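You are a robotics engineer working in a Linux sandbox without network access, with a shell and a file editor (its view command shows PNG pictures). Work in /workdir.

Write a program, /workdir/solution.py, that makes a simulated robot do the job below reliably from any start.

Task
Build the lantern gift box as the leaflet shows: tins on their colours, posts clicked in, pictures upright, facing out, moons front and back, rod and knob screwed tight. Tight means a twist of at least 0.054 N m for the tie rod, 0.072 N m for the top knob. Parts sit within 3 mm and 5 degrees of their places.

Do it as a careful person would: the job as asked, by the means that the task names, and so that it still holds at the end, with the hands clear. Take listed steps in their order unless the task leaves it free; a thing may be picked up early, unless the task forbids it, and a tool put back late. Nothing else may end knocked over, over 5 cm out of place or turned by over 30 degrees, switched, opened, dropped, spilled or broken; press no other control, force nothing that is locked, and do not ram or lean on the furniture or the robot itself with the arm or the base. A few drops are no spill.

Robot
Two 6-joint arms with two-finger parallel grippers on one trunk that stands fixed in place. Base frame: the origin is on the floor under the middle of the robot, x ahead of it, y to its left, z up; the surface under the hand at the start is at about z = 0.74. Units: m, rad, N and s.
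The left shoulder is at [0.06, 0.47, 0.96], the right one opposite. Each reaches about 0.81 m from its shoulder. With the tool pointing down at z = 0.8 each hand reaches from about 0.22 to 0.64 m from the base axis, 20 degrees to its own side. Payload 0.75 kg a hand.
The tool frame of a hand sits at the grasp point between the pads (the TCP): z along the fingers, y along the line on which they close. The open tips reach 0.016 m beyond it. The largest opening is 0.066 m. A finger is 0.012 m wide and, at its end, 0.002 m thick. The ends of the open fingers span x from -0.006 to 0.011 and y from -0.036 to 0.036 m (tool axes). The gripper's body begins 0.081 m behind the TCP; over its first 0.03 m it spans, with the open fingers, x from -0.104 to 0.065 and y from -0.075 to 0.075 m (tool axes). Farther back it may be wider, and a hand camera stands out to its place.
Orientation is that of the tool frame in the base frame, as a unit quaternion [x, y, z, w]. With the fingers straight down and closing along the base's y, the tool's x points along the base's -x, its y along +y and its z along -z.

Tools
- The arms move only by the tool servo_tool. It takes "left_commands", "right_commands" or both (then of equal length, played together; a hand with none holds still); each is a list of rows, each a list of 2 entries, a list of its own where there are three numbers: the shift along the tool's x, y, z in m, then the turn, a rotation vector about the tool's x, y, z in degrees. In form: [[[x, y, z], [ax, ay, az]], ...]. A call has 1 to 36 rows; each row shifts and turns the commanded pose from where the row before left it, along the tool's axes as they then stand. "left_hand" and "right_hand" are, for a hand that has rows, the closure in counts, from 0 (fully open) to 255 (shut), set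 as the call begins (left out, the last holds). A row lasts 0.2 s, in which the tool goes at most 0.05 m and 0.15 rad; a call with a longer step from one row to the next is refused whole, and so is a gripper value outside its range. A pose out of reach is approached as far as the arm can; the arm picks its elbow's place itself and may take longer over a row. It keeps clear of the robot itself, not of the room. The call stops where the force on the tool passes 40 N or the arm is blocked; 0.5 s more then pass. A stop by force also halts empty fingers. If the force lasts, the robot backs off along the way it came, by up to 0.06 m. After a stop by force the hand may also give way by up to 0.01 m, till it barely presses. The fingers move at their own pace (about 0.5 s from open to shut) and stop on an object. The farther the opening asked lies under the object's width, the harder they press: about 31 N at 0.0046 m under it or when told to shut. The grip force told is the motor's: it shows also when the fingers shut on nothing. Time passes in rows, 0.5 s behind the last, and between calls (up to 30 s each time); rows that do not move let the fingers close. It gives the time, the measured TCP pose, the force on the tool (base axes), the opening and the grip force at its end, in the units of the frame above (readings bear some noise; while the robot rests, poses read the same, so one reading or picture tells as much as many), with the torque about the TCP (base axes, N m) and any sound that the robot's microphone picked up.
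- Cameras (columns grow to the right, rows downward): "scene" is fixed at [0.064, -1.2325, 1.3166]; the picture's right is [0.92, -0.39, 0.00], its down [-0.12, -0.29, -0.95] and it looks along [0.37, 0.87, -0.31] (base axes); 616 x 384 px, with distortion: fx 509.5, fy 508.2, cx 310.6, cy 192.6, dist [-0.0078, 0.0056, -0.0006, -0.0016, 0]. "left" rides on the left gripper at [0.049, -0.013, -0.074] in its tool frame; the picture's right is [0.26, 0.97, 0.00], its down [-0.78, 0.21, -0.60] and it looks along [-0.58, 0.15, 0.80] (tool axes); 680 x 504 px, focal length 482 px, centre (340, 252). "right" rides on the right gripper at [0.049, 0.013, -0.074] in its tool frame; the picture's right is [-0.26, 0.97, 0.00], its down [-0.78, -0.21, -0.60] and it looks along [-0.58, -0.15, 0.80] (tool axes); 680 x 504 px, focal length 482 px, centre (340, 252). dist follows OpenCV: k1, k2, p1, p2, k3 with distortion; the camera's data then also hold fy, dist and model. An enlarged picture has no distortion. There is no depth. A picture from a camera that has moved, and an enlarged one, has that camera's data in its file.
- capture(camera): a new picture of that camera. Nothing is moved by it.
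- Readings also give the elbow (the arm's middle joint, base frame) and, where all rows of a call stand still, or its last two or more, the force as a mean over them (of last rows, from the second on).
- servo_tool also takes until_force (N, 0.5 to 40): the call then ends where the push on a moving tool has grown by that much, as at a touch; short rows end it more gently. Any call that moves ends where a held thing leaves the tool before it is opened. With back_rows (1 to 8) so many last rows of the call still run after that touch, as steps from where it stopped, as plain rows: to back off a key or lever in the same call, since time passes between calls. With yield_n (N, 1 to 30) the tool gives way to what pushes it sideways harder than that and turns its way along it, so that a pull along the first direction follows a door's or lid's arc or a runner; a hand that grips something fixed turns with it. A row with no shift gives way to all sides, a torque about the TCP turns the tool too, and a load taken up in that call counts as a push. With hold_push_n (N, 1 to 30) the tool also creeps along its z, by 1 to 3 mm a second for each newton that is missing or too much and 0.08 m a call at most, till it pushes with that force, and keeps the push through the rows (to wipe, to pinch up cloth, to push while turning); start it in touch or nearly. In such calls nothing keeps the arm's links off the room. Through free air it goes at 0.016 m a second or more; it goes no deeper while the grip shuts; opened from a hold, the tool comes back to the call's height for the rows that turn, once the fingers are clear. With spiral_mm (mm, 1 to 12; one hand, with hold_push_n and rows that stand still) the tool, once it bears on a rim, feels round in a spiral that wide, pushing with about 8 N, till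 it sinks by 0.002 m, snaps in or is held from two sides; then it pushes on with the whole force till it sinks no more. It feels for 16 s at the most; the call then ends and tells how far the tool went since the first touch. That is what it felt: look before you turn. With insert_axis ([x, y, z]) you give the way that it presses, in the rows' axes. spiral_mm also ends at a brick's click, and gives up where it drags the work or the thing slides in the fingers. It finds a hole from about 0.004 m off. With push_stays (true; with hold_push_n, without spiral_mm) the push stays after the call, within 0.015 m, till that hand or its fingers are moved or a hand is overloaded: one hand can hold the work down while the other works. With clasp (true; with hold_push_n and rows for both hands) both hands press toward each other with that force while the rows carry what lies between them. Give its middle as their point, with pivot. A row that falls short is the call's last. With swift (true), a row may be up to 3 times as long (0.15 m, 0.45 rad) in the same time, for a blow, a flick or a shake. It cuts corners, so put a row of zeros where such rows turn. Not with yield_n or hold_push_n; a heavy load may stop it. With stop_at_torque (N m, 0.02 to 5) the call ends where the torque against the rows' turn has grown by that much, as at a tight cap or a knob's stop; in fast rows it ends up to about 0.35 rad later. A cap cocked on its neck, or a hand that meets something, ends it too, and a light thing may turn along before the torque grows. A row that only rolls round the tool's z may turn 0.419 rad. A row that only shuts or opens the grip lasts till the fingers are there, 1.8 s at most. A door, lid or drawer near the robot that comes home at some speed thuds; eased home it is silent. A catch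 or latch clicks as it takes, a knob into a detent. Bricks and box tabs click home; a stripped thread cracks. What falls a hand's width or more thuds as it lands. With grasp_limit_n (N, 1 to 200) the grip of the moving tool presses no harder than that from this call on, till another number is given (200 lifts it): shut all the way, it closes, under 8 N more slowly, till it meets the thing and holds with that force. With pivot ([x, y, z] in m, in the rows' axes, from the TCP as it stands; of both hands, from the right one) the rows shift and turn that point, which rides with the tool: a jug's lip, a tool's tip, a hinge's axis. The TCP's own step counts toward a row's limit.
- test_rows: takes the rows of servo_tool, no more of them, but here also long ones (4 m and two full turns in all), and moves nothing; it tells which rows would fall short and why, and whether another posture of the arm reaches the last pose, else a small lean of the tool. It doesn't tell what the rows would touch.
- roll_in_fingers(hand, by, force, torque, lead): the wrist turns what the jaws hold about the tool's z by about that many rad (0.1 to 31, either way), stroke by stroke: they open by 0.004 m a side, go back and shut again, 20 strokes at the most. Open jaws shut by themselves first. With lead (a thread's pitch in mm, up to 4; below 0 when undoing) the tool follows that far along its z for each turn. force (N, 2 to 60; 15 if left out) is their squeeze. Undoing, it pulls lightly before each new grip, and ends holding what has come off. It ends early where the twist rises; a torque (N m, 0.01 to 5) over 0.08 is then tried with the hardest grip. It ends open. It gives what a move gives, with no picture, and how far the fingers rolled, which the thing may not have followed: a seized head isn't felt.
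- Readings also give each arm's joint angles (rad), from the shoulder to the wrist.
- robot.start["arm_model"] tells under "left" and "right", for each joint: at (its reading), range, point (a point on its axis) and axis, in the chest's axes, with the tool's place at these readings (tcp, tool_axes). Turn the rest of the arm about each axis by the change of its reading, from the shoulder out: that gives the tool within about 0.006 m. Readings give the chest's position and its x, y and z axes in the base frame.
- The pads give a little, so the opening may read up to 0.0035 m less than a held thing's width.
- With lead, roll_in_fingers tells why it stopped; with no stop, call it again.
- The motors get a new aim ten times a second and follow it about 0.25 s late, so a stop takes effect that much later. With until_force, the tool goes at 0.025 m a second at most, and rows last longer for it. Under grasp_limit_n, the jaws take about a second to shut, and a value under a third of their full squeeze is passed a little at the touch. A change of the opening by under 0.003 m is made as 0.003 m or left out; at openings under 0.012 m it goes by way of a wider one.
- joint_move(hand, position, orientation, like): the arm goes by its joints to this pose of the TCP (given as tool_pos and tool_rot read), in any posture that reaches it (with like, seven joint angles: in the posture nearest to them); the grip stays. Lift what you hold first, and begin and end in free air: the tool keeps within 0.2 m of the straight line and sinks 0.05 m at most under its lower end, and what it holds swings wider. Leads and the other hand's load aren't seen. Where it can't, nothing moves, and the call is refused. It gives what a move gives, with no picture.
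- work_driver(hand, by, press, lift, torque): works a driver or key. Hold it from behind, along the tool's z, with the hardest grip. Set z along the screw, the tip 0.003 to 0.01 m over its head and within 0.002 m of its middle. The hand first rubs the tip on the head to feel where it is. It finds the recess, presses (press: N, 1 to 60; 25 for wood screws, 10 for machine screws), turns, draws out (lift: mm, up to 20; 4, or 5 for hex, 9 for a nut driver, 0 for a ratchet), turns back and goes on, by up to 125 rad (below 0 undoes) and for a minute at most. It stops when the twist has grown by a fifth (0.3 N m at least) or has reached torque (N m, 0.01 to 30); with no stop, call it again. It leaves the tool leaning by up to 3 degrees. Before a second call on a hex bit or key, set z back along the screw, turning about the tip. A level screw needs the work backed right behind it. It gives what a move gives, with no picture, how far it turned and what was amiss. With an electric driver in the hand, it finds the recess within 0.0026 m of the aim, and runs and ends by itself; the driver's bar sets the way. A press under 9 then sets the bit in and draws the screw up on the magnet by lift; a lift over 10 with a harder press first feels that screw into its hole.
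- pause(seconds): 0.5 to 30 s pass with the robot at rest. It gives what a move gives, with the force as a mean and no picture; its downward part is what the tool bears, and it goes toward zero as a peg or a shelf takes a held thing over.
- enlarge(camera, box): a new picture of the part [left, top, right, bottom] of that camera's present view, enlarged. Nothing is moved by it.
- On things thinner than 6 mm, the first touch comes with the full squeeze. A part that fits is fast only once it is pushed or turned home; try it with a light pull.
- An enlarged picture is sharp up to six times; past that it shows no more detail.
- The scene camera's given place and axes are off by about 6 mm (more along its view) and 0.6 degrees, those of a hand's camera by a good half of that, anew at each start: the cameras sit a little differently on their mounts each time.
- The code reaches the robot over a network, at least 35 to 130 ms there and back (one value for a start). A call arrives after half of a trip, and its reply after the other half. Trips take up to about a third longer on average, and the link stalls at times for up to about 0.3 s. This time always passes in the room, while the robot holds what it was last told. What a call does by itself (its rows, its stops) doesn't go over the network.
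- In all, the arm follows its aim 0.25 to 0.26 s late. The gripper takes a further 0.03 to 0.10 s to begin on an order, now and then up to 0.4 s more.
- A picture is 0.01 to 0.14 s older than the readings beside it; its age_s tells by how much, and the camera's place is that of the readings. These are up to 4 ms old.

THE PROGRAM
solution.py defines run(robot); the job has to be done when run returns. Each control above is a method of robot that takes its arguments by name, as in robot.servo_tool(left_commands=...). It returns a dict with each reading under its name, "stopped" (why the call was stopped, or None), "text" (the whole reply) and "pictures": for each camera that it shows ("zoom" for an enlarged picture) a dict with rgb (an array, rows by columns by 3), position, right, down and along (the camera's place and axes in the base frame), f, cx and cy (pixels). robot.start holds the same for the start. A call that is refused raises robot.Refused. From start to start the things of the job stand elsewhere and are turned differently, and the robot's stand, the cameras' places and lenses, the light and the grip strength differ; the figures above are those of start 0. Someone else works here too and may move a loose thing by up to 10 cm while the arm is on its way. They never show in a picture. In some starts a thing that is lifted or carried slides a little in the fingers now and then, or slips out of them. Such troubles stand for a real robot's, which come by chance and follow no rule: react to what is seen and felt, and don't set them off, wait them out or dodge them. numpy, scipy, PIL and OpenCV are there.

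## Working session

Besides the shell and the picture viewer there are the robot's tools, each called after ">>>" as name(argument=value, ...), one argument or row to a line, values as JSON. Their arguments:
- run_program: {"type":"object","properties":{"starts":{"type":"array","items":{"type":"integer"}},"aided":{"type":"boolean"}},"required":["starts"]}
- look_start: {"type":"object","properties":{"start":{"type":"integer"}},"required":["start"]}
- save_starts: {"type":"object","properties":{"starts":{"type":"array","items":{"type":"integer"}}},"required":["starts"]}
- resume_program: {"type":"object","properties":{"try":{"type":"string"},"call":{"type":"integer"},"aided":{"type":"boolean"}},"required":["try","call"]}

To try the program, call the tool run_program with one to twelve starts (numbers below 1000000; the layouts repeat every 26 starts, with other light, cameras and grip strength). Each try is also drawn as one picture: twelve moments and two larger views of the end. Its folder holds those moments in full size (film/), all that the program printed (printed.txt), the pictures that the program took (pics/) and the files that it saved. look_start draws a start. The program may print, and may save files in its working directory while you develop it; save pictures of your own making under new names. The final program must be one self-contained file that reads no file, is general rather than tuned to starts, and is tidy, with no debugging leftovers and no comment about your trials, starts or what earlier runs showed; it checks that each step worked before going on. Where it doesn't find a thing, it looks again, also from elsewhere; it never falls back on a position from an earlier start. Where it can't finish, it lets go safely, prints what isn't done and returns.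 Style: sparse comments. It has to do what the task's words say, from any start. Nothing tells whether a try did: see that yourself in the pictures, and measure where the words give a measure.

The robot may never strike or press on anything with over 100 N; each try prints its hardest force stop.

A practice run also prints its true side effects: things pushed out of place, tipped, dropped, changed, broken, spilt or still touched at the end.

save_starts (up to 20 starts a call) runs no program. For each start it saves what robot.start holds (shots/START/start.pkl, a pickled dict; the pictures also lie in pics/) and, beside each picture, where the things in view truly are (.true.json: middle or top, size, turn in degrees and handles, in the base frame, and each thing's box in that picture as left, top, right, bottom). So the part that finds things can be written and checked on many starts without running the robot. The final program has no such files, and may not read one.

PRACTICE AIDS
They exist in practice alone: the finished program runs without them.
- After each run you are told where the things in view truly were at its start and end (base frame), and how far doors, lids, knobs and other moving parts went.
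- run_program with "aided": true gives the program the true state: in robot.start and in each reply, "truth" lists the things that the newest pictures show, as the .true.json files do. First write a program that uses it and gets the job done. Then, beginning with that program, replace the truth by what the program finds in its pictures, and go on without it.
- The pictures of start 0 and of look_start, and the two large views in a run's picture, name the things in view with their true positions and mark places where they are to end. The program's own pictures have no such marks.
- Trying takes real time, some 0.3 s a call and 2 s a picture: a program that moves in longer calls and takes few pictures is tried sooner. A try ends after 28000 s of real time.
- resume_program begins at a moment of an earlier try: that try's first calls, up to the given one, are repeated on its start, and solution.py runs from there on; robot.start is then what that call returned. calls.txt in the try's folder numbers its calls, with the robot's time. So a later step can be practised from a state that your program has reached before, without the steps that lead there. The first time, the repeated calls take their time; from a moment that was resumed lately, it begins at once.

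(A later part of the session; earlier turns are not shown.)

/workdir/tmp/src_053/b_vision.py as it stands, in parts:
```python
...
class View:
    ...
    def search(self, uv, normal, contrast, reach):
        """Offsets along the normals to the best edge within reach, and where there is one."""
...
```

View /workdir/runs/053_start107/film.png

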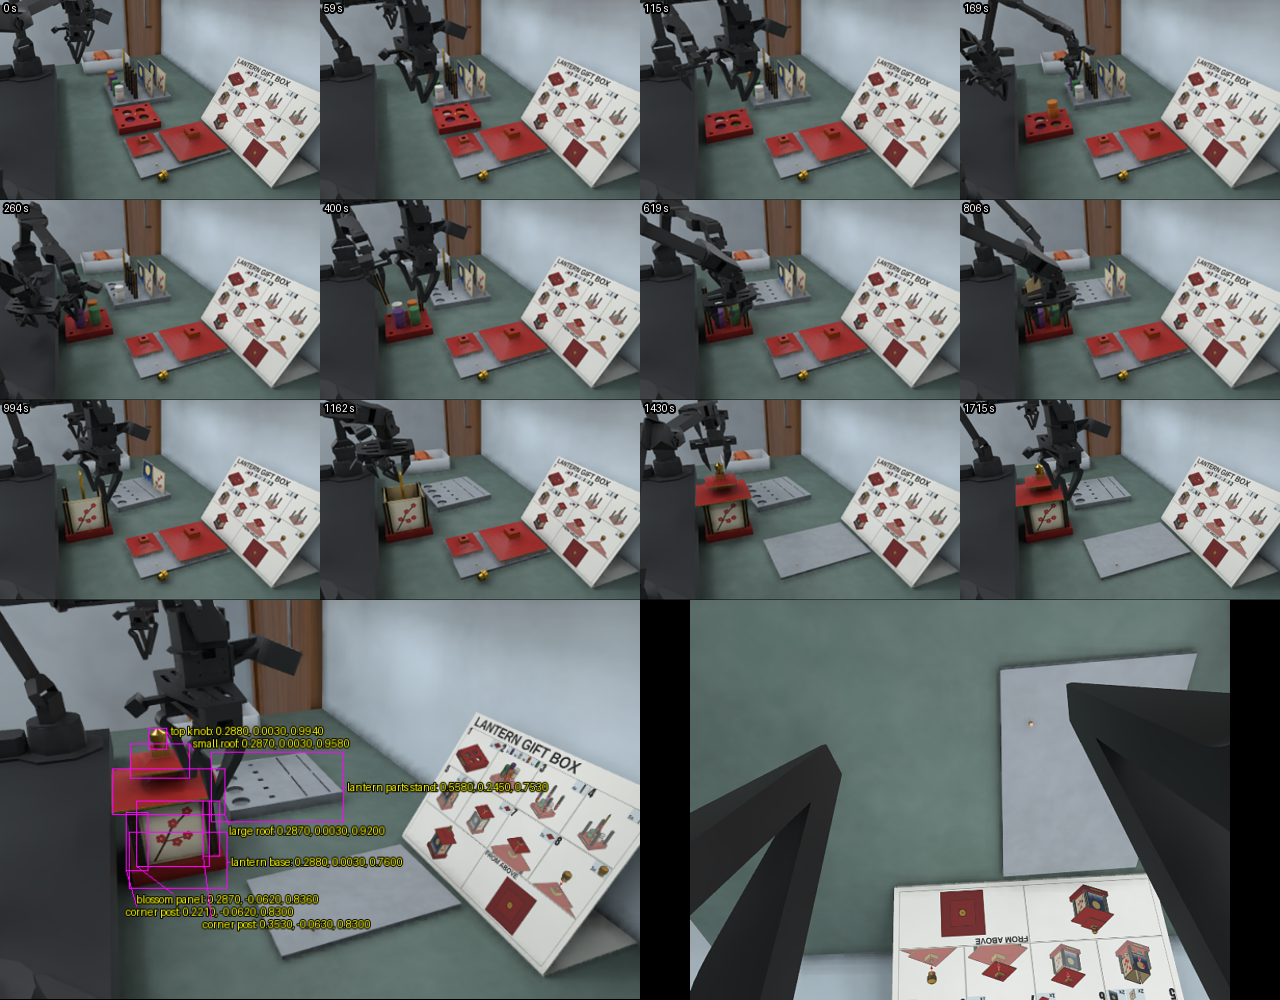

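```bash
cd /workdir && for d in runs/053_start*; do echo "== $d"; grep "turned" $d/log.txt | awk '{$1="";print}' | python3 -c "
import sys,re
rows=[l.split() for l in sys.stdin]
out=[];prev=0;cur=[]
for r in rows:
    t=float(r[1])
    if t<prev-3: out.append(cur);cur=[]
    prev=t
    m=re.search(r'\[\s*(-?[\d.e-]+)\s*\]',' '.join(r))
    cur.append((t,float(m.group(1)) if m else None))
out.append(cur)
for c in out: print('  turned',c[-1][0],'twists',[round(x[1],3) for x in c if x[1] is not None][-8:], len([x for x in c if x[1] is not None]))
"; done
```

```text
== runs/053_start103
  turned 38.98 twists [0.03, 0.01, 0.02, 0.03, 0.1, 0.02, 0.04, 0.15] 9
  turned 43.85 twists [0.13, 0.01, 0.04, -0.05, 0.02, 0.03, 0.13, 0.1] 11
== runs/053_start104
  turned 38.99 twists [0.0, -0.01, 0.01, -0.02, 0.04, 0.01, 0.1, 0.1] 9
  turned 44.29 twists [-0.01, -0.01, -0.02, 0.0, 0.03, 0.03, 0.14, 0.12] 12
== runs/053_start105
  turned 38.07 twists [0.0, -0.04, 0.01, -0.01, 0.0, 0.09, 0.16] 7
  turned 42.52 twists [0.02, 0.0, 0.01, 0.01, 0.03, 0.04, 0.14, 0.22] 8
== runs/053_start106
  turned 39.83 twists [-0.01, 0.01, 0.03, 0.07, 0.03, 0.05, 0.1, 0.09] 11
  turned 42.06 twists [-0.03, 0.01, -0.02, 0.0, 0.11, 0.05, 0.14] 7
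== runs/053_start107
  turned 38.51 twists [0.06, 0.0, 0.04, 0.01, 0.03, 0.06, 0.12, 0.1] 8
  turned 43.4 twists [0.04, 0.02, 0.01, 0.02, 0.14, 0.01, 0.01, 0.22] 10
== runs/053_start108
  turned 38.07 twists [-0.01, 0.0, -0.01, -0.01, -0.01, 0.1, 0.14] 7
  turned 43.42 twists [0.01, 0.02, 0.01, 0.01, 0.0, 0.08, 0.12, 0.14] 10
== runs/053_start109
  turned 39.4 twists [-0.02, 0.0, -0.02, 0.12, 0.06, 0.04, 0.06, 0.08] 10
  turned 42.98 twists [0.03, -0.02, 0.0, -0.01, 0.03, -0.03, 0.14, 0.12] 9
== runs/053_start110
  turned 38.96 twists [0.0, 0.0, -0.01, -0.01, 0.07, 0.05, 0.1, 0.16] 9
  turned 42.53 twists [0.02, 0.04, 0.02, 0.1, 0.05, 0.04, 0.07, 0.1] 8
== runs/053_start111
  turned 39.86 twists [0.0, -0.02, 0.06, -0.01, 0.01, 0.07, 0.13, 0.11] 11
  turned 43.41 twists [0.01, 0.12, -0.02, 0.0, 0.06, 0.02, 0.09, 0.13] 10
== runs/053_start112
  turned 38.53 twists [-0.02, -0.02, -0.02, 0.0, 0.0, 0.04, 0.11, 0.15] 8
  turned 42.53 twists [-0.01, 0.01, -0.01, -0.01, 0.04, 0.1, 0.02, 0.14] 8
== runs/053_start113
  turned 38.52 twists [0.0, 0.01, -0.01, -0.01, 0.02, 0.01, 0.11, 0.09] 8
  turned 42.54 twists [-0.02, -0.02, 0.0, 0.0, 0.01, -0.01, 0.11, 0.15] 8
== runs/053_start114
  turned 40.72 twists [0.01, -0.01, 0.1, 0.03, 0.07, 0.04, 0.04, 0.1] 13
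  turned 43.84 twists [-0.04, 0.07, -0.06, -0.01, 0.08, -0.01, 0.11, 0.15] 11
```

```bash
cd /workdir && ls; ls dev; ls runs | awk -F_ '{print $1}' | uniq -c | tr '\n' ' '; cat src/d_arm.py
```

```text
build.py
dev
pics
runs
shots
solution.py
src
start0
tmp
aided.py
dbg.py
dry.py
e1.py
e10.py
e11.py
e12.py
e2.py
e3.py
e4.py
e5.py
e6.py
e7.py
e8.py
e9.py
full.py
meas.py
tools.py
x0.py
      1 002       1 004       1 005       1 006       1 007       2 008       4 009       1 010       1 011       1 012       1 013       1 014       1 015       1 016       1 017       1 018       1 019       1 020       1 021       1 022       1 023       1 024       1 025       1 026       1 027       1 028       1 029       1 030       1 031       1 032       1 033       1 034       1 035       1 036       1 037       1 038       5 039       2 040       1 041       1 042       2 043       4 044       6 045       6 046      12 047       1 048      12 049      12 050      12 051      12 052      12 053 # ---------------------------------------------------------------- arms

JOINTS = [0, 1, 3, 4, 5, 6]
FRICTION = np.array([5.5, 11, 5.5, 2, 2, 4]) * 1e-3  # how far each joint trails its command (rad)
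STIFFNESS = np.array([110, 270, 240, 20, 37, 10])  # N m / rad
STILL = [[0.0, 0.0, 0.0], [0.0, 0.0, 0.0]]


class Chain:
    """Kinematics of one arm, with the elbow up and the wrist bent down."""

    def __init__(self, start, side):
        model = start["arm_model"][side]
        chest = frame(start["chest position"], np.array(start["chest axes"]).T)
        self.home, self.limits = np.array(model["at"])[JOINTS], np.array(model["range"])[JOINTS]
        self.points = apply(chest, np.array(model["point"])[JOINTS])
        self.axes = unit(np.array(model["axis"])[JOINTS] @ chest[:3, :3].T)
        self.tool = chest @ frame(model["tcp"], Rotation.from_matrix(np.array(model["tool_axes"]).T).as_matrix())
        self.shoulder, self.elbow, self.wrist = self.points[[1, 2, 4]]
        self.back = apply(inv(self.tool), self.wrist)
        self.lengths = norm(self.elbow - self.shoulder), norm(self.wrist - self.elbow)
        self.sense = np.sign(self.axes[5] @ self.tool[:3, 2])

    def walk(self, q):
        """The tool's pose and each joint's point and axis."""
        R, t, points, axes = np.eye(3), np.zeros(3), [], []
        for p, a, d in zip(self.points, self.axes, q - self.home):
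            points.append(R @ p + t)
            axes.append(R @ a)
            R = R @ rot(a * d)
            t = points[-1] - R @ p
        return frame(t, R) @ self.tool, np.array(points), np.array(axes)

    def pose(self, q):
        return self.walk(q)[0]

    def jacobian(self, q, at):
        _, points, axes = self.walk(q)
        return np.c_[np.cross(axes, at - points), axes].T

    def stretch(self, T):
        return norm(apply(T, self.back) - self.shoulder) / sum(self.lengths)

    def solve(self, T, roll=0.0, most=0.985):
        """The joint angles for a tool pose, with the last one near roll; None if out of reach."""
        if self.stretch(T) > most:
            return None
        a, (l1, l2), d = self.axes, self.lengths, np.zeros(6)
        now, goal = self.wrist - self.shoulder, apply(T, self.back) - self.shoulder
        bend = [np.arccos(np.clip((v @ v - l1 ** 2 - l2 ** 2) / (2 * l1 * l2), -1, 1)) for v in (now, goal)]
        d[0], d[2] = turn_about(a[0], now, goal), bend[1] - bend[0]
        bent = self.elbow - self.shoulder + rot(a[2] * d[2]) @ (self.wrist - self.elbow)
        d[1] = turn_about(a[1], bent, rot(-a[0] * d[0]) @ goal)
        rest = (rot(a[0] * d[0]) @ rot(a[1] * (d[1] + d[2]))).T @ T[:3, :3] @ self.tool[:3, :3].T
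        d[4] = angle(a[3], rest @ a[5]) - angle(a[3], a[5])
        d[3] = turn_about(a[3], rot(a[4] * d[4]) @ a[5], rest @ a[5])
        d[5] = turn_about(a[5], a[4], rot(-a[4] * d[4]) @ rot(-a[3] * d[3]) @ rest @ a[4])
        q = self.home + d
        q[5] = roll + wrap(q[5] - roll)
        spare = min(np.min(q - self.limits[:, 0]), np.min(self.limits[:, 1] - q), q[4] - 0.03, 2.17 - abs(q[3]))
        return q if spare > (0.17 if most < 0.99 else 0.1) else None


def pose_of(picture):
    axes = np.c_[picture["right"], picture["down"], picture["along"]]
    return frame(picture["position"], Rotation.from_matrix(axes).as_matrix())


class Arm:
    """An arm as it truly stands: its readings, put right by the joint offsets that the pictures show."""

    def __init__(self, robot, side):
        self.robot, self.side, self.chain = robot, side, Chain(robot.start, side)
        self.sign = 1 if side == "left" else -1
        self.offsets, self.sag = np.zeros(6), np.zeros(6)
        self.load = self.mate = self.aimed = None
        self.snapped = False
        self.hand = Body(side + " hand")
        self.links = [Body(side + " link", link_shape()) for _ in range(2)]
        self.read(robot.start)
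        self.command = self.reading.copy()
        self.mount = inv(self.chain.pose(self.reading)) @ pose_of(robot.start["pictures"][side])
        self.camera = Body(side + " camera", camera_shape(), self.mount, self.hand)
        self.bodies = [self.hand, self.camera] + self.links

    def read(self, reply):
        def get(name):
            return np.array(reply[f"{self.side}_{name}"], float)
        told = frame(get("tool_pos"), Rotation.from_quat(get("tool_rot")).as_matrix())
        q = get("joint angles")[JOINTS]
        T, sigma = self.chain.pose(q), spread(0.25, 0.08)
        J = self.chain.jacobian(q, T[:3, 3]) / sigma[:, None]
        miss = np.r_[told[:3, 3] - T[:3, 3], rotvec(told @ inv(T))] / sigma
        self.reading = q + np.linalg.solve(J.T @ J + np.eye(6) / 0.0006 ** 2, J.T @ miss)
        self.force = get("mean force" if self.side + "_mean force" in reply else "wrist_force")
        self.opening, self.torque = float(get("opening")), get("torque")
        self.hand.shape = hand_shape(round(self.opening / MM))
        self.update()

    def update(self):
        self.q = self.reading + self.offsets
        self.hand.T, points, axes = self.chain.walk(self.q)
        for link, T in zip(self.links, self.link_poses(points, axes)):
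            link.T = T

    @staticmethod
    def link_poses(points, axes):
        along = unit([points[2] - points[1], points[4] - points[2]])
        return [frame(p, np.c_[np.cross(axes[1], z), axes[1], z]) for p, z in zip(points[1:3], along)]

    def ghost(self, q):
        """The arm's bodies as they would stand at other joint angles."""
        T, points, axes = self.chain.walk(q)
        return [Body("ghost", b.shape, P) for b, P in zip(self.bodies, [T, T @ self.camera.T] + self.link_poses(points, axes))]

    @property
    def pose(self):
        return self.chain.pose(self.q)

    @property
    def wound(self):
        """How far the hand is rolled clockwise from the middle of its range."""
        return self.chain.sense * self.reading[5]

    def heading(self, point):
        """The direction from the shoulder to a point, in degrees."""
        return turn_about(EZ, EX, point - self.chain.shoulder) / DEG

    def solve(self, T, near=None):
        q = self.chain.solve(T, (self.q if near is None else near)[5], 0.996)
        if q is None:
            raise Trouble(f"the {self.side} arm can't reach there")
        return q

    def sweep(self, poses, roll=0.0, most=0.97):
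        """Joint angles for as many of these poses as the arm reaches in one go."""
        path = []
        for T in poses:
            q = self.chain.solve(T, path[-1][5] if path else roll, most)
            if q is None:
                break
            path.append(q)
        return path

    def call(self, tool, **arguments):
        SPENT[0] -= time.time()  #dbg
        try:
            self.reply = getattr(self.robot, tool)(**arguments)
        except self.robot.Refused as refusal:
            raise Trouble(f"the robot refused a move ({refusal})") from None
        SPENT[0] += time.time()  #dbg
        self.read(self.reply)
        self.mate.read(self.reply)
        self.snapped |= "snap" in self.reply["text"]
        trace(self, tool, arguments, self.reply)  #dbg
        for arm in (self, self.mate):
            if arm.load is not None and (arm.opening < 0.4 * arm.load.width or f"({arm.side} hand): the held thing left" in self.reply["text"]):
                part, arm.load, self.aimed = arm.load, None, None
                part.attach(None)
                self.rebase()
                raise Missing(part, "slipped from the fingers")
        return self.reply

    def rebase(self):
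        """After a stop the command lies at the measured pose, where the arm's weight bears on its friction."""
        self.command, self.sag = self.reading.copy(), -FRICTION * [0, 1, 1, 0, 0, 0]

    def send(self, rows, **options):
        for i in range(0, len(rows), 36):
            reply = self.call("servo_tool", **{self.side + "_commands": rows[i:i + 36]}, **options)
            if reply["stopped"] or ("out of reach" in reply["text"] and "short by 0.0 m and 0.0" not in reply["text"]):
                self.rebase()
                return reply["stopped"] or "out of reach"
        return None

    def follow(self, path, still=1, pace=1.0, extra=0.0, boldness=1.0, touching=False, **options):
        """Goes along a joint path, the commands running ahead by what friction makes each joint trail.

        When touching, the path goes on from the last one's end, however far the arm was held back from that.
        """
        rows, command = [], self.command + extra
        last, slack = self.q, np.clip((self.command - self.reading - self.sag) / FRICTION, -1, 1)
        if touching and self.aimed is not None:
            last, slack = self.aimed
        T, travel = self.chain.pose(self.command), np.zeros(6)
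        for q in path:
            step = np.where(np.abs(q - last) > 0.0009, q - last, 0)
            edge = np.where(step == 0, slack, np.sign(step) * np.maximum(boldness, np.sign(step) * slack))
            command = command + step + (edge - slack) * FRICTION
            last, slack, travel = last + step, edge, travel + np.abs(step)
            goal = self.chain.pose(command)
            rows += rows_between(T, goal, pace)
            T = goal
        stopped = self.send(rows + [STILL] * still, **options)
        self.aimed = (last, slack) if touching and not stopped else None
        if self.aimed is not None:
            self.command = command
        elif not stopped:
            slack = np.where(travel > 0.03, slack, np.clip(slack + (last - self.q) / FRICTION, -1, 1))
            self.command = self.reading + np.clip(command - self.reading, -0.06, 0.06)
            self.sag = self.command - self.reading - slack * FRICTION
        return stopped

    def ease(self):
        """Stops pushing: the command comes back to where the arm stands."""
        command = self.reading + self.sag
        if not self.send(rows_between(self.chain.pose(self.command), self.chain.pose(command), 0.1) + [STILL]):
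            self.command = command
        self.aimed = None

    def strain(self, force, at):
        """How far the joints' commands must lie beyond them to push with a force."""
        return self.chain.jacobian(self.q, at)[:3].T @ force / STIFFNESS

    def line(self, T, step=0.02):
        """The joint path that takes the tool straight to a pose."""
        start = self.pose
        change = untwist(inv(start) @ T)
        n = int(max(norm(change[:3]) / step, norm(change[3:]) / (step * 5))) + 1
        path = [self.q]
        for k in range(n):
            path.append(self.solve(blend(start, T, (k + 1) / n), path[-1]))
        return path[1:]

    def move(self, T, step=0.02, **options):
        return self.follow(self.line(T, step), **options)

    def lift(self, height, start=None, step=0.01, still=0):
        """Goes straight up from a pose, as far as the arm reaches."""
        start = self.pose if start is None else start
        heights = np.linspace(0, height, int(height / step) + 2)[1:]
        self.follow(self.sweep([shifted(start, EZ * h) for h in heights], self.q[5], 0.996), still=max(still, 1))

    def settle(self, T, at=None, within=(1.0, 1.0, 1.5), tries=6):
        """Corrects the pose till the point `at` of the goal is met within so many mm."""
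        at = T[:3, 3] if at is None else at
        goal, extra = self.solve(T), 0.0
        for n in range(tries + 1):
            miss = apply(self.pose @ inv(T), at) - at
            if n == tries or (norm(miss / MM / within) < 1 and norm(rotvec(self.pose @ inv(T))) < 1.0 * DEG):
                note("      settle", n, miss / MM, rotvec(self.pose @ inv(T)) / DEG)  #dbg
                return miss
            before = self.q
            if self.follow([goal], still=2, extra=extra, boldness=0.8):
                raise Trouble(f"the {self.side} arm met something")
            stuck = (np.abs(goal - self.q) > 0.002) & (np.abs(self.q - before) < 0.001)
            extra = stuck * np.sign(goal - self.q) * FRICTION * 0.3

    def drag(self, path):
        """Pulls something along a joint path, and then a little harder each time till it has caught up."""
        end, lead, stopped = self.chain.pose(path[-1]), np.zeros(3), self.follow(path, still=2, touching=True)
        for _ in range(8):
            lag = (end - self.pose)[:3, 3] * [1, 1, 0]
            note("dragged", stopped, self.force, (end - self.pose)[:3, 3] / MM, rotvec(end @ inv(self.pose)) / DEG)  #dbg
            if stopped or norm(lag) < 0.0035:
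                return
            lead += unit(lag) * min(norm(lag), 0.005)
            stopped = self.follow([self.solve(shifted(end, lead))], still=2, touching=True)

    def roll(self, turn, drop=0.0, pace=0.35, **options):
        """Rolls the hand about its fingers, clockwise as seen from the wrist."""
        n = int(abs(turn) / pace) + 1
        goal = self.solve(self.chain.pose(self.command) @ frame(EZ * drop, rot(EZ * turn)), self.command + self.chain.sense * turn)
        stopped = self.send([[[0.0, 0.0, drop / n], [0.0, 0.0, turn / n / DEG]]] * n, **options)
        if not stopped:
            self.command = goal
        self.aimed = None
        return stopped

    def grip(self, opening, force=200):
        counts = int(np.clip(255 * (1 - opening / 0.066), 0, 255))
        self.send([STILL] * (3 if force == 200 else 6), grasp_limit_n=force, **{self.side + "_hand": counts})

    def capture(self, keep=False):
        """A view that rides on the hand or, to be kept, stays where it was taken."""
        CALLS[0] += 1  #dbg
        SPENT[1] -= time.time()  #dbg
        picture = self.robot.capture(camera=self.side)["pictures"][self.side]
        SPENT[1] += time.time()  #dbg
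        hand, camera = self.ghost(self.q)[:2]
        return View(picture, camera, [hand]) if keep else View(picture, self.camera)


def rows_between(A, B, pace=1.0):
    change = untwist(inv(A) @ B)
    n = int(max(norm(change[:3]) / 0.045, norm(change[3:]) / 0.14) / pace) + 1
    poses = [blend(A, B, k / n) for k in range(n + 1)]
    steps = [untwist(inv(a) @ b) for a, b in zip(poses, poses[1:])]
    return [[step[:3].tolist(), (step[3:] / DEG).tolist()] for step in steps]


class Calibration:
    """Joint offsets, camera mounts and landmark poses from the places where the cameras saw the landmarks."""

    def __init__(self, arms):
        self.arms, self.sightings, self.marks = arms, [], {}
        self.mounts = {arm: (arm.camera.T.copy(), np.diag(spread((3.5, 3.5, 5), 0.35) ** 2)) for arm in arms}

    def add(self, arm, body, covariance):
        mark = self.marks.setdefault(body, Body(body.name, T=body.pose.copy()))
        self.sightings.append((arm, arm.reading.copy(), mark, inv(body.pose) @ arm.camera.pose, covariance))

    def knows(self, arm):
        return any(sighting[0] is arm for sighting in self.sightings)

    def count(self, arm, body):
        return sum(sighting[0] is arm and sighting[2] is self.marks.get(body) for sighting in self.sightings)

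    def forget(self, body):
        """What was seen of the body still counts, but says nothing of where it is from now on."""
        self.marks.pop(body, None)

    def solve(self):
        marks = list(dict.fromkeys(s[2] for s in self.sightings))
        size = 24 + 6 * len(marks)
        for _ in range(5):
            H, g, misses = np.zeros((size, size)), np.zeros(size), []

            def term(miss, covariance, blocks, robust=False):
                J, W = np.zeros((6, size)), np.linalg.inv(covariance)
                for i, block in blocks:
                    J[:, i:i + 6] = block
                W = W / (1 + robust * miss @ W @ miss / 20)
                H[:] += J.T @ W @ J
                g[:] -= J.T @ W @ miss
            for k, arm in enumerate(self.arms):
                mount, covariance = self.mounts[arm]
                term(arm.offsets, np.diag(np.array([1.2, 1, 1, 2.5, 2.5, 3]) * DEG) ** 2, [(12 * k, np.eye(6))])
                term(untwist(inv(mount) @ arm.camera.T), covariance, [(12 * k + 6, np.eye(6))])
            for k, mark in enumerate(marks):
                flat = level(*mark.place[:2], TABLE + FEET * (mark.name == "base"), yaw_of(mark.T))
                term(untwist(inv(flat) @ mark.T), np.diag(spread((500, 500, 1), (0.1, 0.1, 90)) ** 2), [(24 + 6 * k, np.eye(6))])
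            for arm, reading, mark, seen, covariance in self.sightings:
                q = reading + arm.offsets
                camera = arm.chain.pose(q) @ arm.camera.T
                J = np.kron(np.eye(2), camera[:3, :3].T) @ arm.chain.jacobian(q, camera[:3, 3])
                noise = covariance + J @ J.T * 0.0006 ** 2 + np.diag(spread(0.15, 0.02) ** 2)
                miss, i = untwist(inv(mark.T @ seen) @ camera), 12 * self.arms.index(arm)
                term(miss, noise, [(i, J), (i + 6, np.eye(6)), (24 + 6 * marks.index(mark), -adjoint(inv(seen)))], _ > 1)
                misses.append(miss @ np.linalg.solve(noise, miss))  #dbg
            steps = np.linalg.solve(H, g).reshape(-1, 6)
            for k, arm in enumerate(self.arms):
                arm.offsets = arm.offsets + steps[2 * k]
                arm.camera.T = arm.camera.T @ twist(steps[2 * k + 1])
            for mark, step in zip(marks, steps[4:]):
                mark.T = mark.T @ twist(step)
        self.misses = np.array(misses)  #dbg
        for arm in self.arms:
            arm.update()
        for body, mark in self.marks.items():
            body.T = mark.T.copy()
```

```bash
cd /workdir && cat dev/aided.py dev/full.py; grep -n "turned" runs/053_start109/log.txt | cut -c1-120; grep -n SAVED runs/053_start109/log.txt
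```

```text
def guess(job,robot):
    g=lambda n:truths(robot,n)
    b=g('lantern base')[0]; job.base=Body('base',base_shape(),level(*b['centre'][:2],.742,b['yaw']*DEG))
    posts=np.array(sorted([t['centre'] for t in g('corner post')],key=lambda c:c[1])); rod=np.array(g('tie rod')[0]['centre'])
    d=rod-posts[0]; yaw=np.arctan2(-d[0],d[1]); c=(posts.sum(0)+rod)/5
    rack=job.rack=Body('rack',rack_shape(),level(c[0],c[1],.74,yaw))
    job.tins=[Body('tin',tin_shape(),frame(np.array(p)*MM),rack) for p in TIN_SLOTS]
    job.posts=[Body('post',post_shape(),frame(np.array(p)*MM),rack) for p in POST_SLOTS]
    job.rod=Body('rod',rod_shape(),frame(np.array(ROD_SLOT)*MM),rack)
    job.panels=[Body('panel',panel_shape(),frame(np.array(p)*MM,rot(EY*DEG*(2.7 if p[0]>100 else 0))),rack) for p in PANEL_SLOTS]
    job.roofs=[]
    for n,h,t in (('large roof',LARGE_ROOF,0),('small roof',SMALL_ROOF,0)):
        b=g(n)[0]; job.roofs.append(Body(n,roof_shape(*h),level(*b['centre'][:2],.749,b['yaw']*DEG)))
    job.things=[job.base,rack,job.rod]+job.tins+job.posts+job.panels+job.roofs
def survey(job):
    L,R=job.arms
    job.rest(R)
    stock=job.tins+job.posts+[job.rod,job.rack]+job.panels[:2]
    for arm,body,tg,focus,views in ((L,job.rack,stock,apply(job.rack.T,(-.02,0,.08)),[((-30,),.36,(0,)),((-85,-70),.33,(10,)),((15,0),.36,(25,10)),((-40,),.3,(30,20))]),
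            (R,job.base,[job.base],job.base.place+[0,0,.03],[((40,),.33,(0,10)),((100,85),.3,(10,20)),((-5,10),.3,(20,10)),((50,),.24,(35,25))])):
        V=[]
        for az,d,t in views:
            job.travel(arm,job.viewpoint(arm,focus,az,(d,d+.05),t),still=4); v=arm.capture(); V.append((v,arm.reply))
        job.measure_mount(arm,[v for v,_ in V])
        for v,r in V:
            arm.read(r)
            if job.sight(arm,v,body,tg,60): job.calibration.solve()
        note(arm.side,arm.offsets/DEG,job.calibration.misses)
        if arm is L: job.rest(L)
def save(job,name):
    class P(pickle.Pickler):
        def persistent_id(s,o): return 'robot' if o is job.left.robot else None
        def reducer_override(s,o):
            if isinstance(o,type) and o.__module__=='<run_path>': return eval,('__import__("builtins").CLASSES["%s"]'%o.__name__,)
            return NotImplemented
    keep=[getattr(a,'reply',None) for a in job.arms]
    for a in job.arms: a.reply=None
    P(open(name+'.pkl','wb')).dump((CALLS[0],job))
    for a,k in zip(job.arms,keep): a.reply=k
    note('SAVED',name,'real',round(time.time()-T0))
def restore(robot,path):
    import builtins; builtins.CLASSES=globals()
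    class U(pickle.Unpickler):
        def persistent_load(s,p): return robot
    CALLS[0],job=U(open(path,'rb')).load()
    for a in job.arms: a.__dict__.setdefault('aimed',None)
    job.room.shape=room_shape()
    for a in job.arms: a.chain.sense=np.sign(a.chain.axes[5] @ a.chain.tool[:3, 2])
    job.__dict__.setdefault('knob',Body('knob',knob_shape()))
    for r,h in zip(job.roofs,(LARGE_ROOF,SMALL_ROOF)): r.shape=roof_shape(*h)
    for b in job.things:
        f={'post':post_shape,'rod':rod_shape,'base':base_shape,'knob':knob_shape}.get(b.name)
        if f: b.shape=f()
    return job
T0=time.time()
def bench(job):
    L,R=job.arms
    job.slide_base(); c=job.base.place+[0,0,.03]
    job.calibrate(R,job.base,[job.base],c,[((70,),.28,(15,)),((130,120),.28,(10,))]); job.rest(R)
    job.calibrate(L,job.base,[job.base],c,[((-70,),.28,(15,)),((-130,-120),.28,(10,))])
    note(L.offsets/DEG,R.offsets/DEG,job.calibration.misses); note(job.base.place*1000,yaw_of(job.base.T)/DEG,job.rack.place*1000)
run=guarded(run)
304:[354]    turned 3.74 0.09 0.0109 []
307:[362]    turned 9.13 0.06 0.0109 []
310:[369]    turned 14.51 0.1 0.0109 []
313:[377]    turned 19.88 0.04 0.0109 []
316:[382]    turned 25.25 0.1 0.0109 []
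319:[390]    turned 30.64 0.06 0.0109 []
322:[397]    turned 34.99 0.1 0.0109 []
324:[403]    turned 35.44 0.07 0.0109 [-0.02]
327:[410]    turned 35.89 0.12 0.0109 [0.03]
329:[416]    turned 36.33 0.07 0.0109 [-0.02]
331:[420]    turned 36.77 0.09 0.0109 [0.]
333:[426]    turned 37.2 0.07 0.0109 [-0.02]
335:[432]    turned 37.64 0.21 0.0109 [0.12]
337:[438]    turned 38.07 0.15 0.0109 [0.06]
339:[442]    turned 38.52 0.13 0.0109 [0.04]
341:[448]    turned 38.96 0.15 0.0109 [0.06]
343:[453]    turned 39.4 0.17 0.0109 [0.08]
593:[804]    turned 1.59 0.05 0.0269 []
596:[811]    turned 6.99 0.07 0.0272 []
599:[819]    turned 12.36 0.07 0.0272 []
602:[827]    turned 17.72 0.09 0.0272 []
605:[833]    turned 23.11 0.07 0.0272 []
608:[841]    turned 28.49 0.09 0.0272 []
611:[847]    turned 33.88 0.09 0.0272 []
614:[853]    turned 38.99 0.08 0.0272 []
617:[861]    turned 39.44 0.1 0.0272 [0.02]
619:[867]    turned 39.88 0.11 0.0272 [0.03]
621:[871]    turned 40.33 0.06 0.0272 [-0.02]
623:[878]    turned 40.77 0.08 0.0272 [0.]
625:[883]    turned 41.21 0.07 0.0272 [-0.01]
627:[887]    turned 41.66 0.11 0.0272 [0.03]
629:[891]    turned 42.11 0.05 0.0272 [-0.03]
631:[898]    turned 42.55 0.22 0.0269 [0.14]
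633:[905]    turned 42.98 0.2 0.0272 [0.12]
22:[13] SAVED step1 real 26
49:[31] SAVED step2 real 55
59:[35] SAVED step3 real 62
102:[84] SAVED step4 real 129
122:[109] SAVED step5 real 175
142:[135] SAVED step6 real 217
162:[160] SAVED step7 real 263
182:[186] SAVED step8 real 304
222:[242] SAVED step9 real 392
243:[271] SAVED step10 real 440
264:[300] SAVED step11 real 491
286:[327] SAVED step12 real 554
345:[456] SAVED step13 real 784
383:[512] SAVED step14 real 887
414:[559] SAVED step15 real 972
456:[622] SAVED step16 real 1082
496:[683] SAVED step17 real 1192
525:[722] SAVED step18 real 1284
552:[756] SAVED step19 real 1344
635:[908] SAVED step20 real 1663
637:[908] SAVED step21 real 1663
```

```bash
cd /workdir && cat dev/dbg.py | head -80; ls -la runs | head -60; cat dev/x0.py | head -60
```

```text
import pickle, time, sys
np.set_printoptions(precision=2, suppress=True, linewidth=200)
LOG=open('log.txt','w'); CALLS=[0]; SPENT=[0,0]; TRACE=[]
def note(*a):
    print(f'[{CALLS[0]}]',*a,file=LOG); LOG.flush()
def trace(arm,tool,args,reply):
    CALLS[0]+=1
    TRACE.append((arm.side,tool,args,{k:v for k,v in reply.items() if k not in('pictures','truth')},arm.command.copy(),arm.reading.copy()))
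    extra=[l for l in reply['text'].split('\n') if not l.startswith(('left_','right_','chest','time','left joints','right joints','truth','stops so far','stopped in'))]
    if reply['stopped'] or (extra and tool not in('capture','enlarge')): note('   ',arm.side,tool,'STOP' if reply['stopped'] else '',reply['stopped'] or '',' | '.join(extra)[:400])
SNAPS=[0]
def snap(view,bodies,scene,tag=''):
    im=view.rgb.copy()
    for b in bodies:
        if b.shape is None: continue
        P,n,c=view.edges(b,scene)
        if not len(P): continue
        uv=view.project(apply(b.pose,P)); sc=view.nearness(apply(b.pose,P)); o,ok=view.search(uv,n*sc[:,None],c,2); ok&=np.abs(o)<.9
        for u,k in zip(uv,ok): cv2.circle(im,(int(u[0]*16),int(u[1]*16)),11,(0,255,255) if k else (255,0,255),-1,cv2.LINE_AA,4)
    SNAPS[0]+=1
    cv2.imwrite(f's{CALLS[0]:04d}_{SNAPS[0]}_{tag}.jpg',im[...,::-1],[1,92])
def truths(robot,name): return [t for t in robot.start['truth'] if t['name']==name]
def rod_truth(robot):
    if 'truth' not in robot.start: return ''
    r=robot.capture(camera='scene'); CALLS[0]+=1
    t={t['name']:t for t in r['truth']}
    b=t['lantern base']
    return [b['yaw']]+[(t[n]['centre'],round(wrap(t[n]['yaw']-b['yaw'],360))) for n in t if 'rod' in n or 'knob' in n]

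def guarded(f):
    def run(robot):
        import traceback
        try: f(robot)
        except Exception: note('CRASH',traceback.format_exc()); print(traceback.format_exc().splitlines()[-1])
        note('END real',round(time.time()-T0),np.round(SPENT),'cpu',round(time.process_time()))
        pickle.dump(TRACE,open('trace.pkl','wb'))
    return run
total 936
drwxr-xr-x 142 agent agent  4096 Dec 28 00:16 .
drwxr-xr-x   9 agent agent  4096 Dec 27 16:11 ..
drwxr-xr-x   3 agent agent  4096 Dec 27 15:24 002_start1
drwxr-xr-x   4 agent agent  4096 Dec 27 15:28 004_start24
drwxr-xr-x   4 agent agent  4096 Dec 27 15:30 005_start0
drwxr-xr-x   4 agent agent  4096 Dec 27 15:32 006_start0
drwxr-xr-x   4 agent agent  4096 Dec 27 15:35 007_start0
drwxr-xr-x   4 agent agent  4096 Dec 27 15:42 008_start0
drwxr-xr-x   4 agent agent  4096 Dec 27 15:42 008_start3
drwxr-xr-x   4 agent agent  4096 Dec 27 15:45 009_start0
drwxr-xr-x   4 agent agent  4096 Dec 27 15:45 009_start3
drwxr-xr-x   4 agent agent  4096 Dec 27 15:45 009_start6
drwxr-xr-x   4 agent agent  4096 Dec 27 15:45 009_start9
drwxr-xr-x   4 agent agent  4096 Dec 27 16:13 010_start0
drwxr-xr-x   4 agent agent  4096 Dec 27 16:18 011_start0
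drwxr-xr-x   4 agent agent  4096 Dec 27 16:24 012_start0
drwxr-xr-x   4 agent agent  4096 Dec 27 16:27 013_start0
drwxr-xr-x   4 agent agent  4096 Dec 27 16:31 014_start0
drwxr-xr-x   4 agent agent  4096 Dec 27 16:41 015_start0
drwxr-xr-x   3 agent agent  4096 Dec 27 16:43 016_start0
drwxr-xr-x   4 agent agent  4096 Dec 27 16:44 017_start0
drwxr-xr-x   4 agent agent  4096 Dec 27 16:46 018_start0
drwxr-xr-x   4 agent agent  4096 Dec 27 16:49 019_start0
drwxr-xr-x   4 agent agent  4096 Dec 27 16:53 020_start0
drwxr-xr-x   4 agent agent  4096 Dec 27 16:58 021_start0
drwxr-xr-x   4 agent agent  4096 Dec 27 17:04 022_start0
drwxr-xr-x   4 agent agent  4096 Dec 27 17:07 023_start0
drwxr-xr-x   4 agent agent  4096 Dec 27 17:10 024_start0
drwxr-xr-x   4 agent agent  4096 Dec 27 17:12 025_start0
drwxr-xr-x   4 agent agent  4096 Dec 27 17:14 026_start0
drwxr-xr-x   4 agent agent  4096 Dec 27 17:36 027_start0
drwxr-xr-x   4 agent agent  4096 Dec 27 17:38 028_start0
drwxr-xr-x   4 agent agent  4096 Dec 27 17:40 029_start0
drwxr-xr-x   4 agent agent  4096 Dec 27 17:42 030_start0
drwxr-xr-x   4 agent agent  4096 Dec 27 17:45 031_start0
drwxr-xr-x   4 agent agent  4096 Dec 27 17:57 032_start0
drwxr-xr-x   4 agent agent  4096 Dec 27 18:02 033_start0
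drwxr-xr-x   4 agent agent  4096 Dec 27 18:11 034_start0
drwxr-xr-x   4 agent agent  4096 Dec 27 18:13 035_start0
drwxr-xr-x   4 agent agent  4096 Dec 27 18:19 036_start0
drwxr-xr-x   4 agent agent  4096 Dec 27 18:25 037_start0
drwxr-xr-x   4 agent agent  4096 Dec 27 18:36 038_start0
drwxr-xr-x   4 agent agent  4096 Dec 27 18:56 039_start1
drwxr-xr-x   4 agent agent  4096 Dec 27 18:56 039_start12
drwxr-xr-x   4 agent agent  4096 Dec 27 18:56 039_start2
drwxr-xr-x   4 agent agent  4096 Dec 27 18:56 039_start22
drwxr-xr-x   4 agent agent  4096 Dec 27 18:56 039_start7
drwxr-xr-x   4 agent agent  4096 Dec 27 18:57 040_start1
drwxr-xr-x   4 agent agent  4096 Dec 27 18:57 040_start12
drwxr-xr-x   4 agent agent  4096 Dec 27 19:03 041_start0
drwxr-xr-x   4 agent agent  4096 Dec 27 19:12 042_start0
drwxr-xr-x   4 agent agent  4096 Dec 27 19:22 043_start27
drwxr-xr-x   4 agent agent 12288 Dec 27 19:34 043_start28
drwxr-xr-x   4 agent agent  4096 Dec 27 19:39 044_start29
drwxr-xr-x   4 agent agent  4096 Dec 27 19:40 044_start32
drwxr-xr-x   4 agent agent  4096 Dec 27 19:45 044_start40
drwxr-xr-x   4 agent agent  4096 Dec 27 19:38 044_start49
drwxr-xr-x   4 agent agent  4096 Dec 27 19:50 045_start33
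drwxr-xr-x   4 agent agent  4096 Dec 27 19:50 045_start34
import numpy as np, time
from scipy.spatial.transform import Rotation as Rot
np.set_printoptions(precision=4, suppress=True, linewidth=200)
def RZ(d): return Rot.from_euler('z',d,degrees=True).as_matrix()
def RY(d): return Rot.from_euler('y',d,degrees=True).as_matrix()
def RX(d): return Rot.from_euler('x',d,degrees=True).as_matrix()
DOWN=np.diag([-1.,1,-1])
def ori(head,tilt=0,roll=0): return RZ(head)@RY(-tilt)@DOWN@RZ(roll)
class Arm:
    def __init__(s,robot,side):
        s.r=robot; s.side=side; s.take(robot.start); s.p=s.mp.copy(); s.R=s.mR.copy()
    def take(s,r):
        s.last=r; s.mp=np.array(r[s.side+'_tool_pos']); s.mR=Rot.from_quat(r[s.side+'_tool_rot']).as_matrix()
        s.F=np.array(r[s.side+'_wrist_force']); s.q=np.array(r[s.side+'_joint angles'])
    def rows(s,p,R,v=0.03,w=0.12):
        rv=Rot.from_matrix(s.R.T@R).as_rotvec(); d=np.array(p)-s.p
        n=int(max(1,np.ceil(np.linalg.norm(d)/v),np.ceil(np.linalg.norm(rv)/w)))
        out=[];C=s.R.copy();dR=Rot.from_rotvec(rv/n).as_matrix()
        for i in range(n):
            out.append([(C.T@d/n).tolist(),np.degrees(rv/n).tolist()]); C=C@dR
        return out
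    def go(s,p,R=None,v=0.03,w=0.12,hand=None,still=0,tag='',**kw):
        if R is None: R=s.R
        rows=s.rows(p,R,v,w)+[[[0,0,0],[0,0,0]]]*still
        for i in range(0,len(rows),36):
            a={s.side+'_commands':rows[i:i+36]}
            if hand is not None: a[s.side+'_hand']=hand
            r=s.r.servo_tool(**a,**kw); s.take(r)
        s.p=np.array(p,float); s.R=R
        print(tag,s.side,'t',r['time'],'cmd',s.p,'err',(s.mp-s.p)*1000,'rot',np.degrees(Rot.from_matrix(s.mR@s.R.T).as_rotvec()).round(2),'F',s.F,'stop',r['stopped'],'pics',list(r['pictures']) if 'pictures' in r else None)
        return r
class Kin:
    def __init__(s,start,side):
        m=start['arm_model'][side]; s.idx=[0,1,3,4,5,6]
        c=np.array(start['chest position']); A=np.array(start['chest axes']).T
        s.at=np.array(m['at'])[s.idx]; s.rng=np.array(m['range'])[s.idx]
        s.pt=np.array(m['point'])[s.idx]@A.T+c; s.ax=np.array(m['axis'])[s.idx]@A.T
        s.ax/=np.linalg.norm(s.ax,axis=1)[:,None]
        s.tcp=A@np.array(m['tcp'])+c; s.tR=Rot.from_matrix(A@np.array(m['tool_axes']).T).as_matrix()
    def fk(s,q,jac=False):
        R=np.eye(3); t=np.zeros(3); P=[];Ax=[]
        for i in range(6):
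            P.append(R@s.pt[i]+t); Ax.append(R@s.ax[i])
            Q=Rot.from_rotvec(s.ax[i]*(q[i]-s.at[i])).as_matrix()
            t=t+R@(s.pt[i]-Q@s.pt[i]); R=R@Q
        p=R@s.tcp+t; R=R@s.tR
        if not jac: return p,R
        return p,R,np.array([np.r_[np.cross(a,p-o),a] for a,o in zip(Ax,P)]).T
    def ik(s,p,R,q):
        q=np.array(q,float)
        for i in range(60):
            a,B,J=s.fk(q,True); e=np.r_[p-a,Rot.from_matrix(R@B.T).as_rotvec()]
            if np.abs(e).max()<1e-6: break
            d=np.linalg.solve(J.T@J+1e-5*np.eye(6),J.T@e); q=np.clip(q+d*min(1,0.3/np.abs(d).max()),s.rng[:,0],s.rng[:,1])
        return q,np.abs(e).max()
def proj(pic,P):
    d=np.array(P)-pic['position']; z=d@pic['along']
    return np.stack([pic['cx']+pic['f']*(d@pic['right'])/z,pic['cy']+pic['f']*(d@pic['down'])/z],-1)
def zoom(robot,side,pic,P,k):
    u,v=proj(pic,P); w,h=340/k,252/k
```

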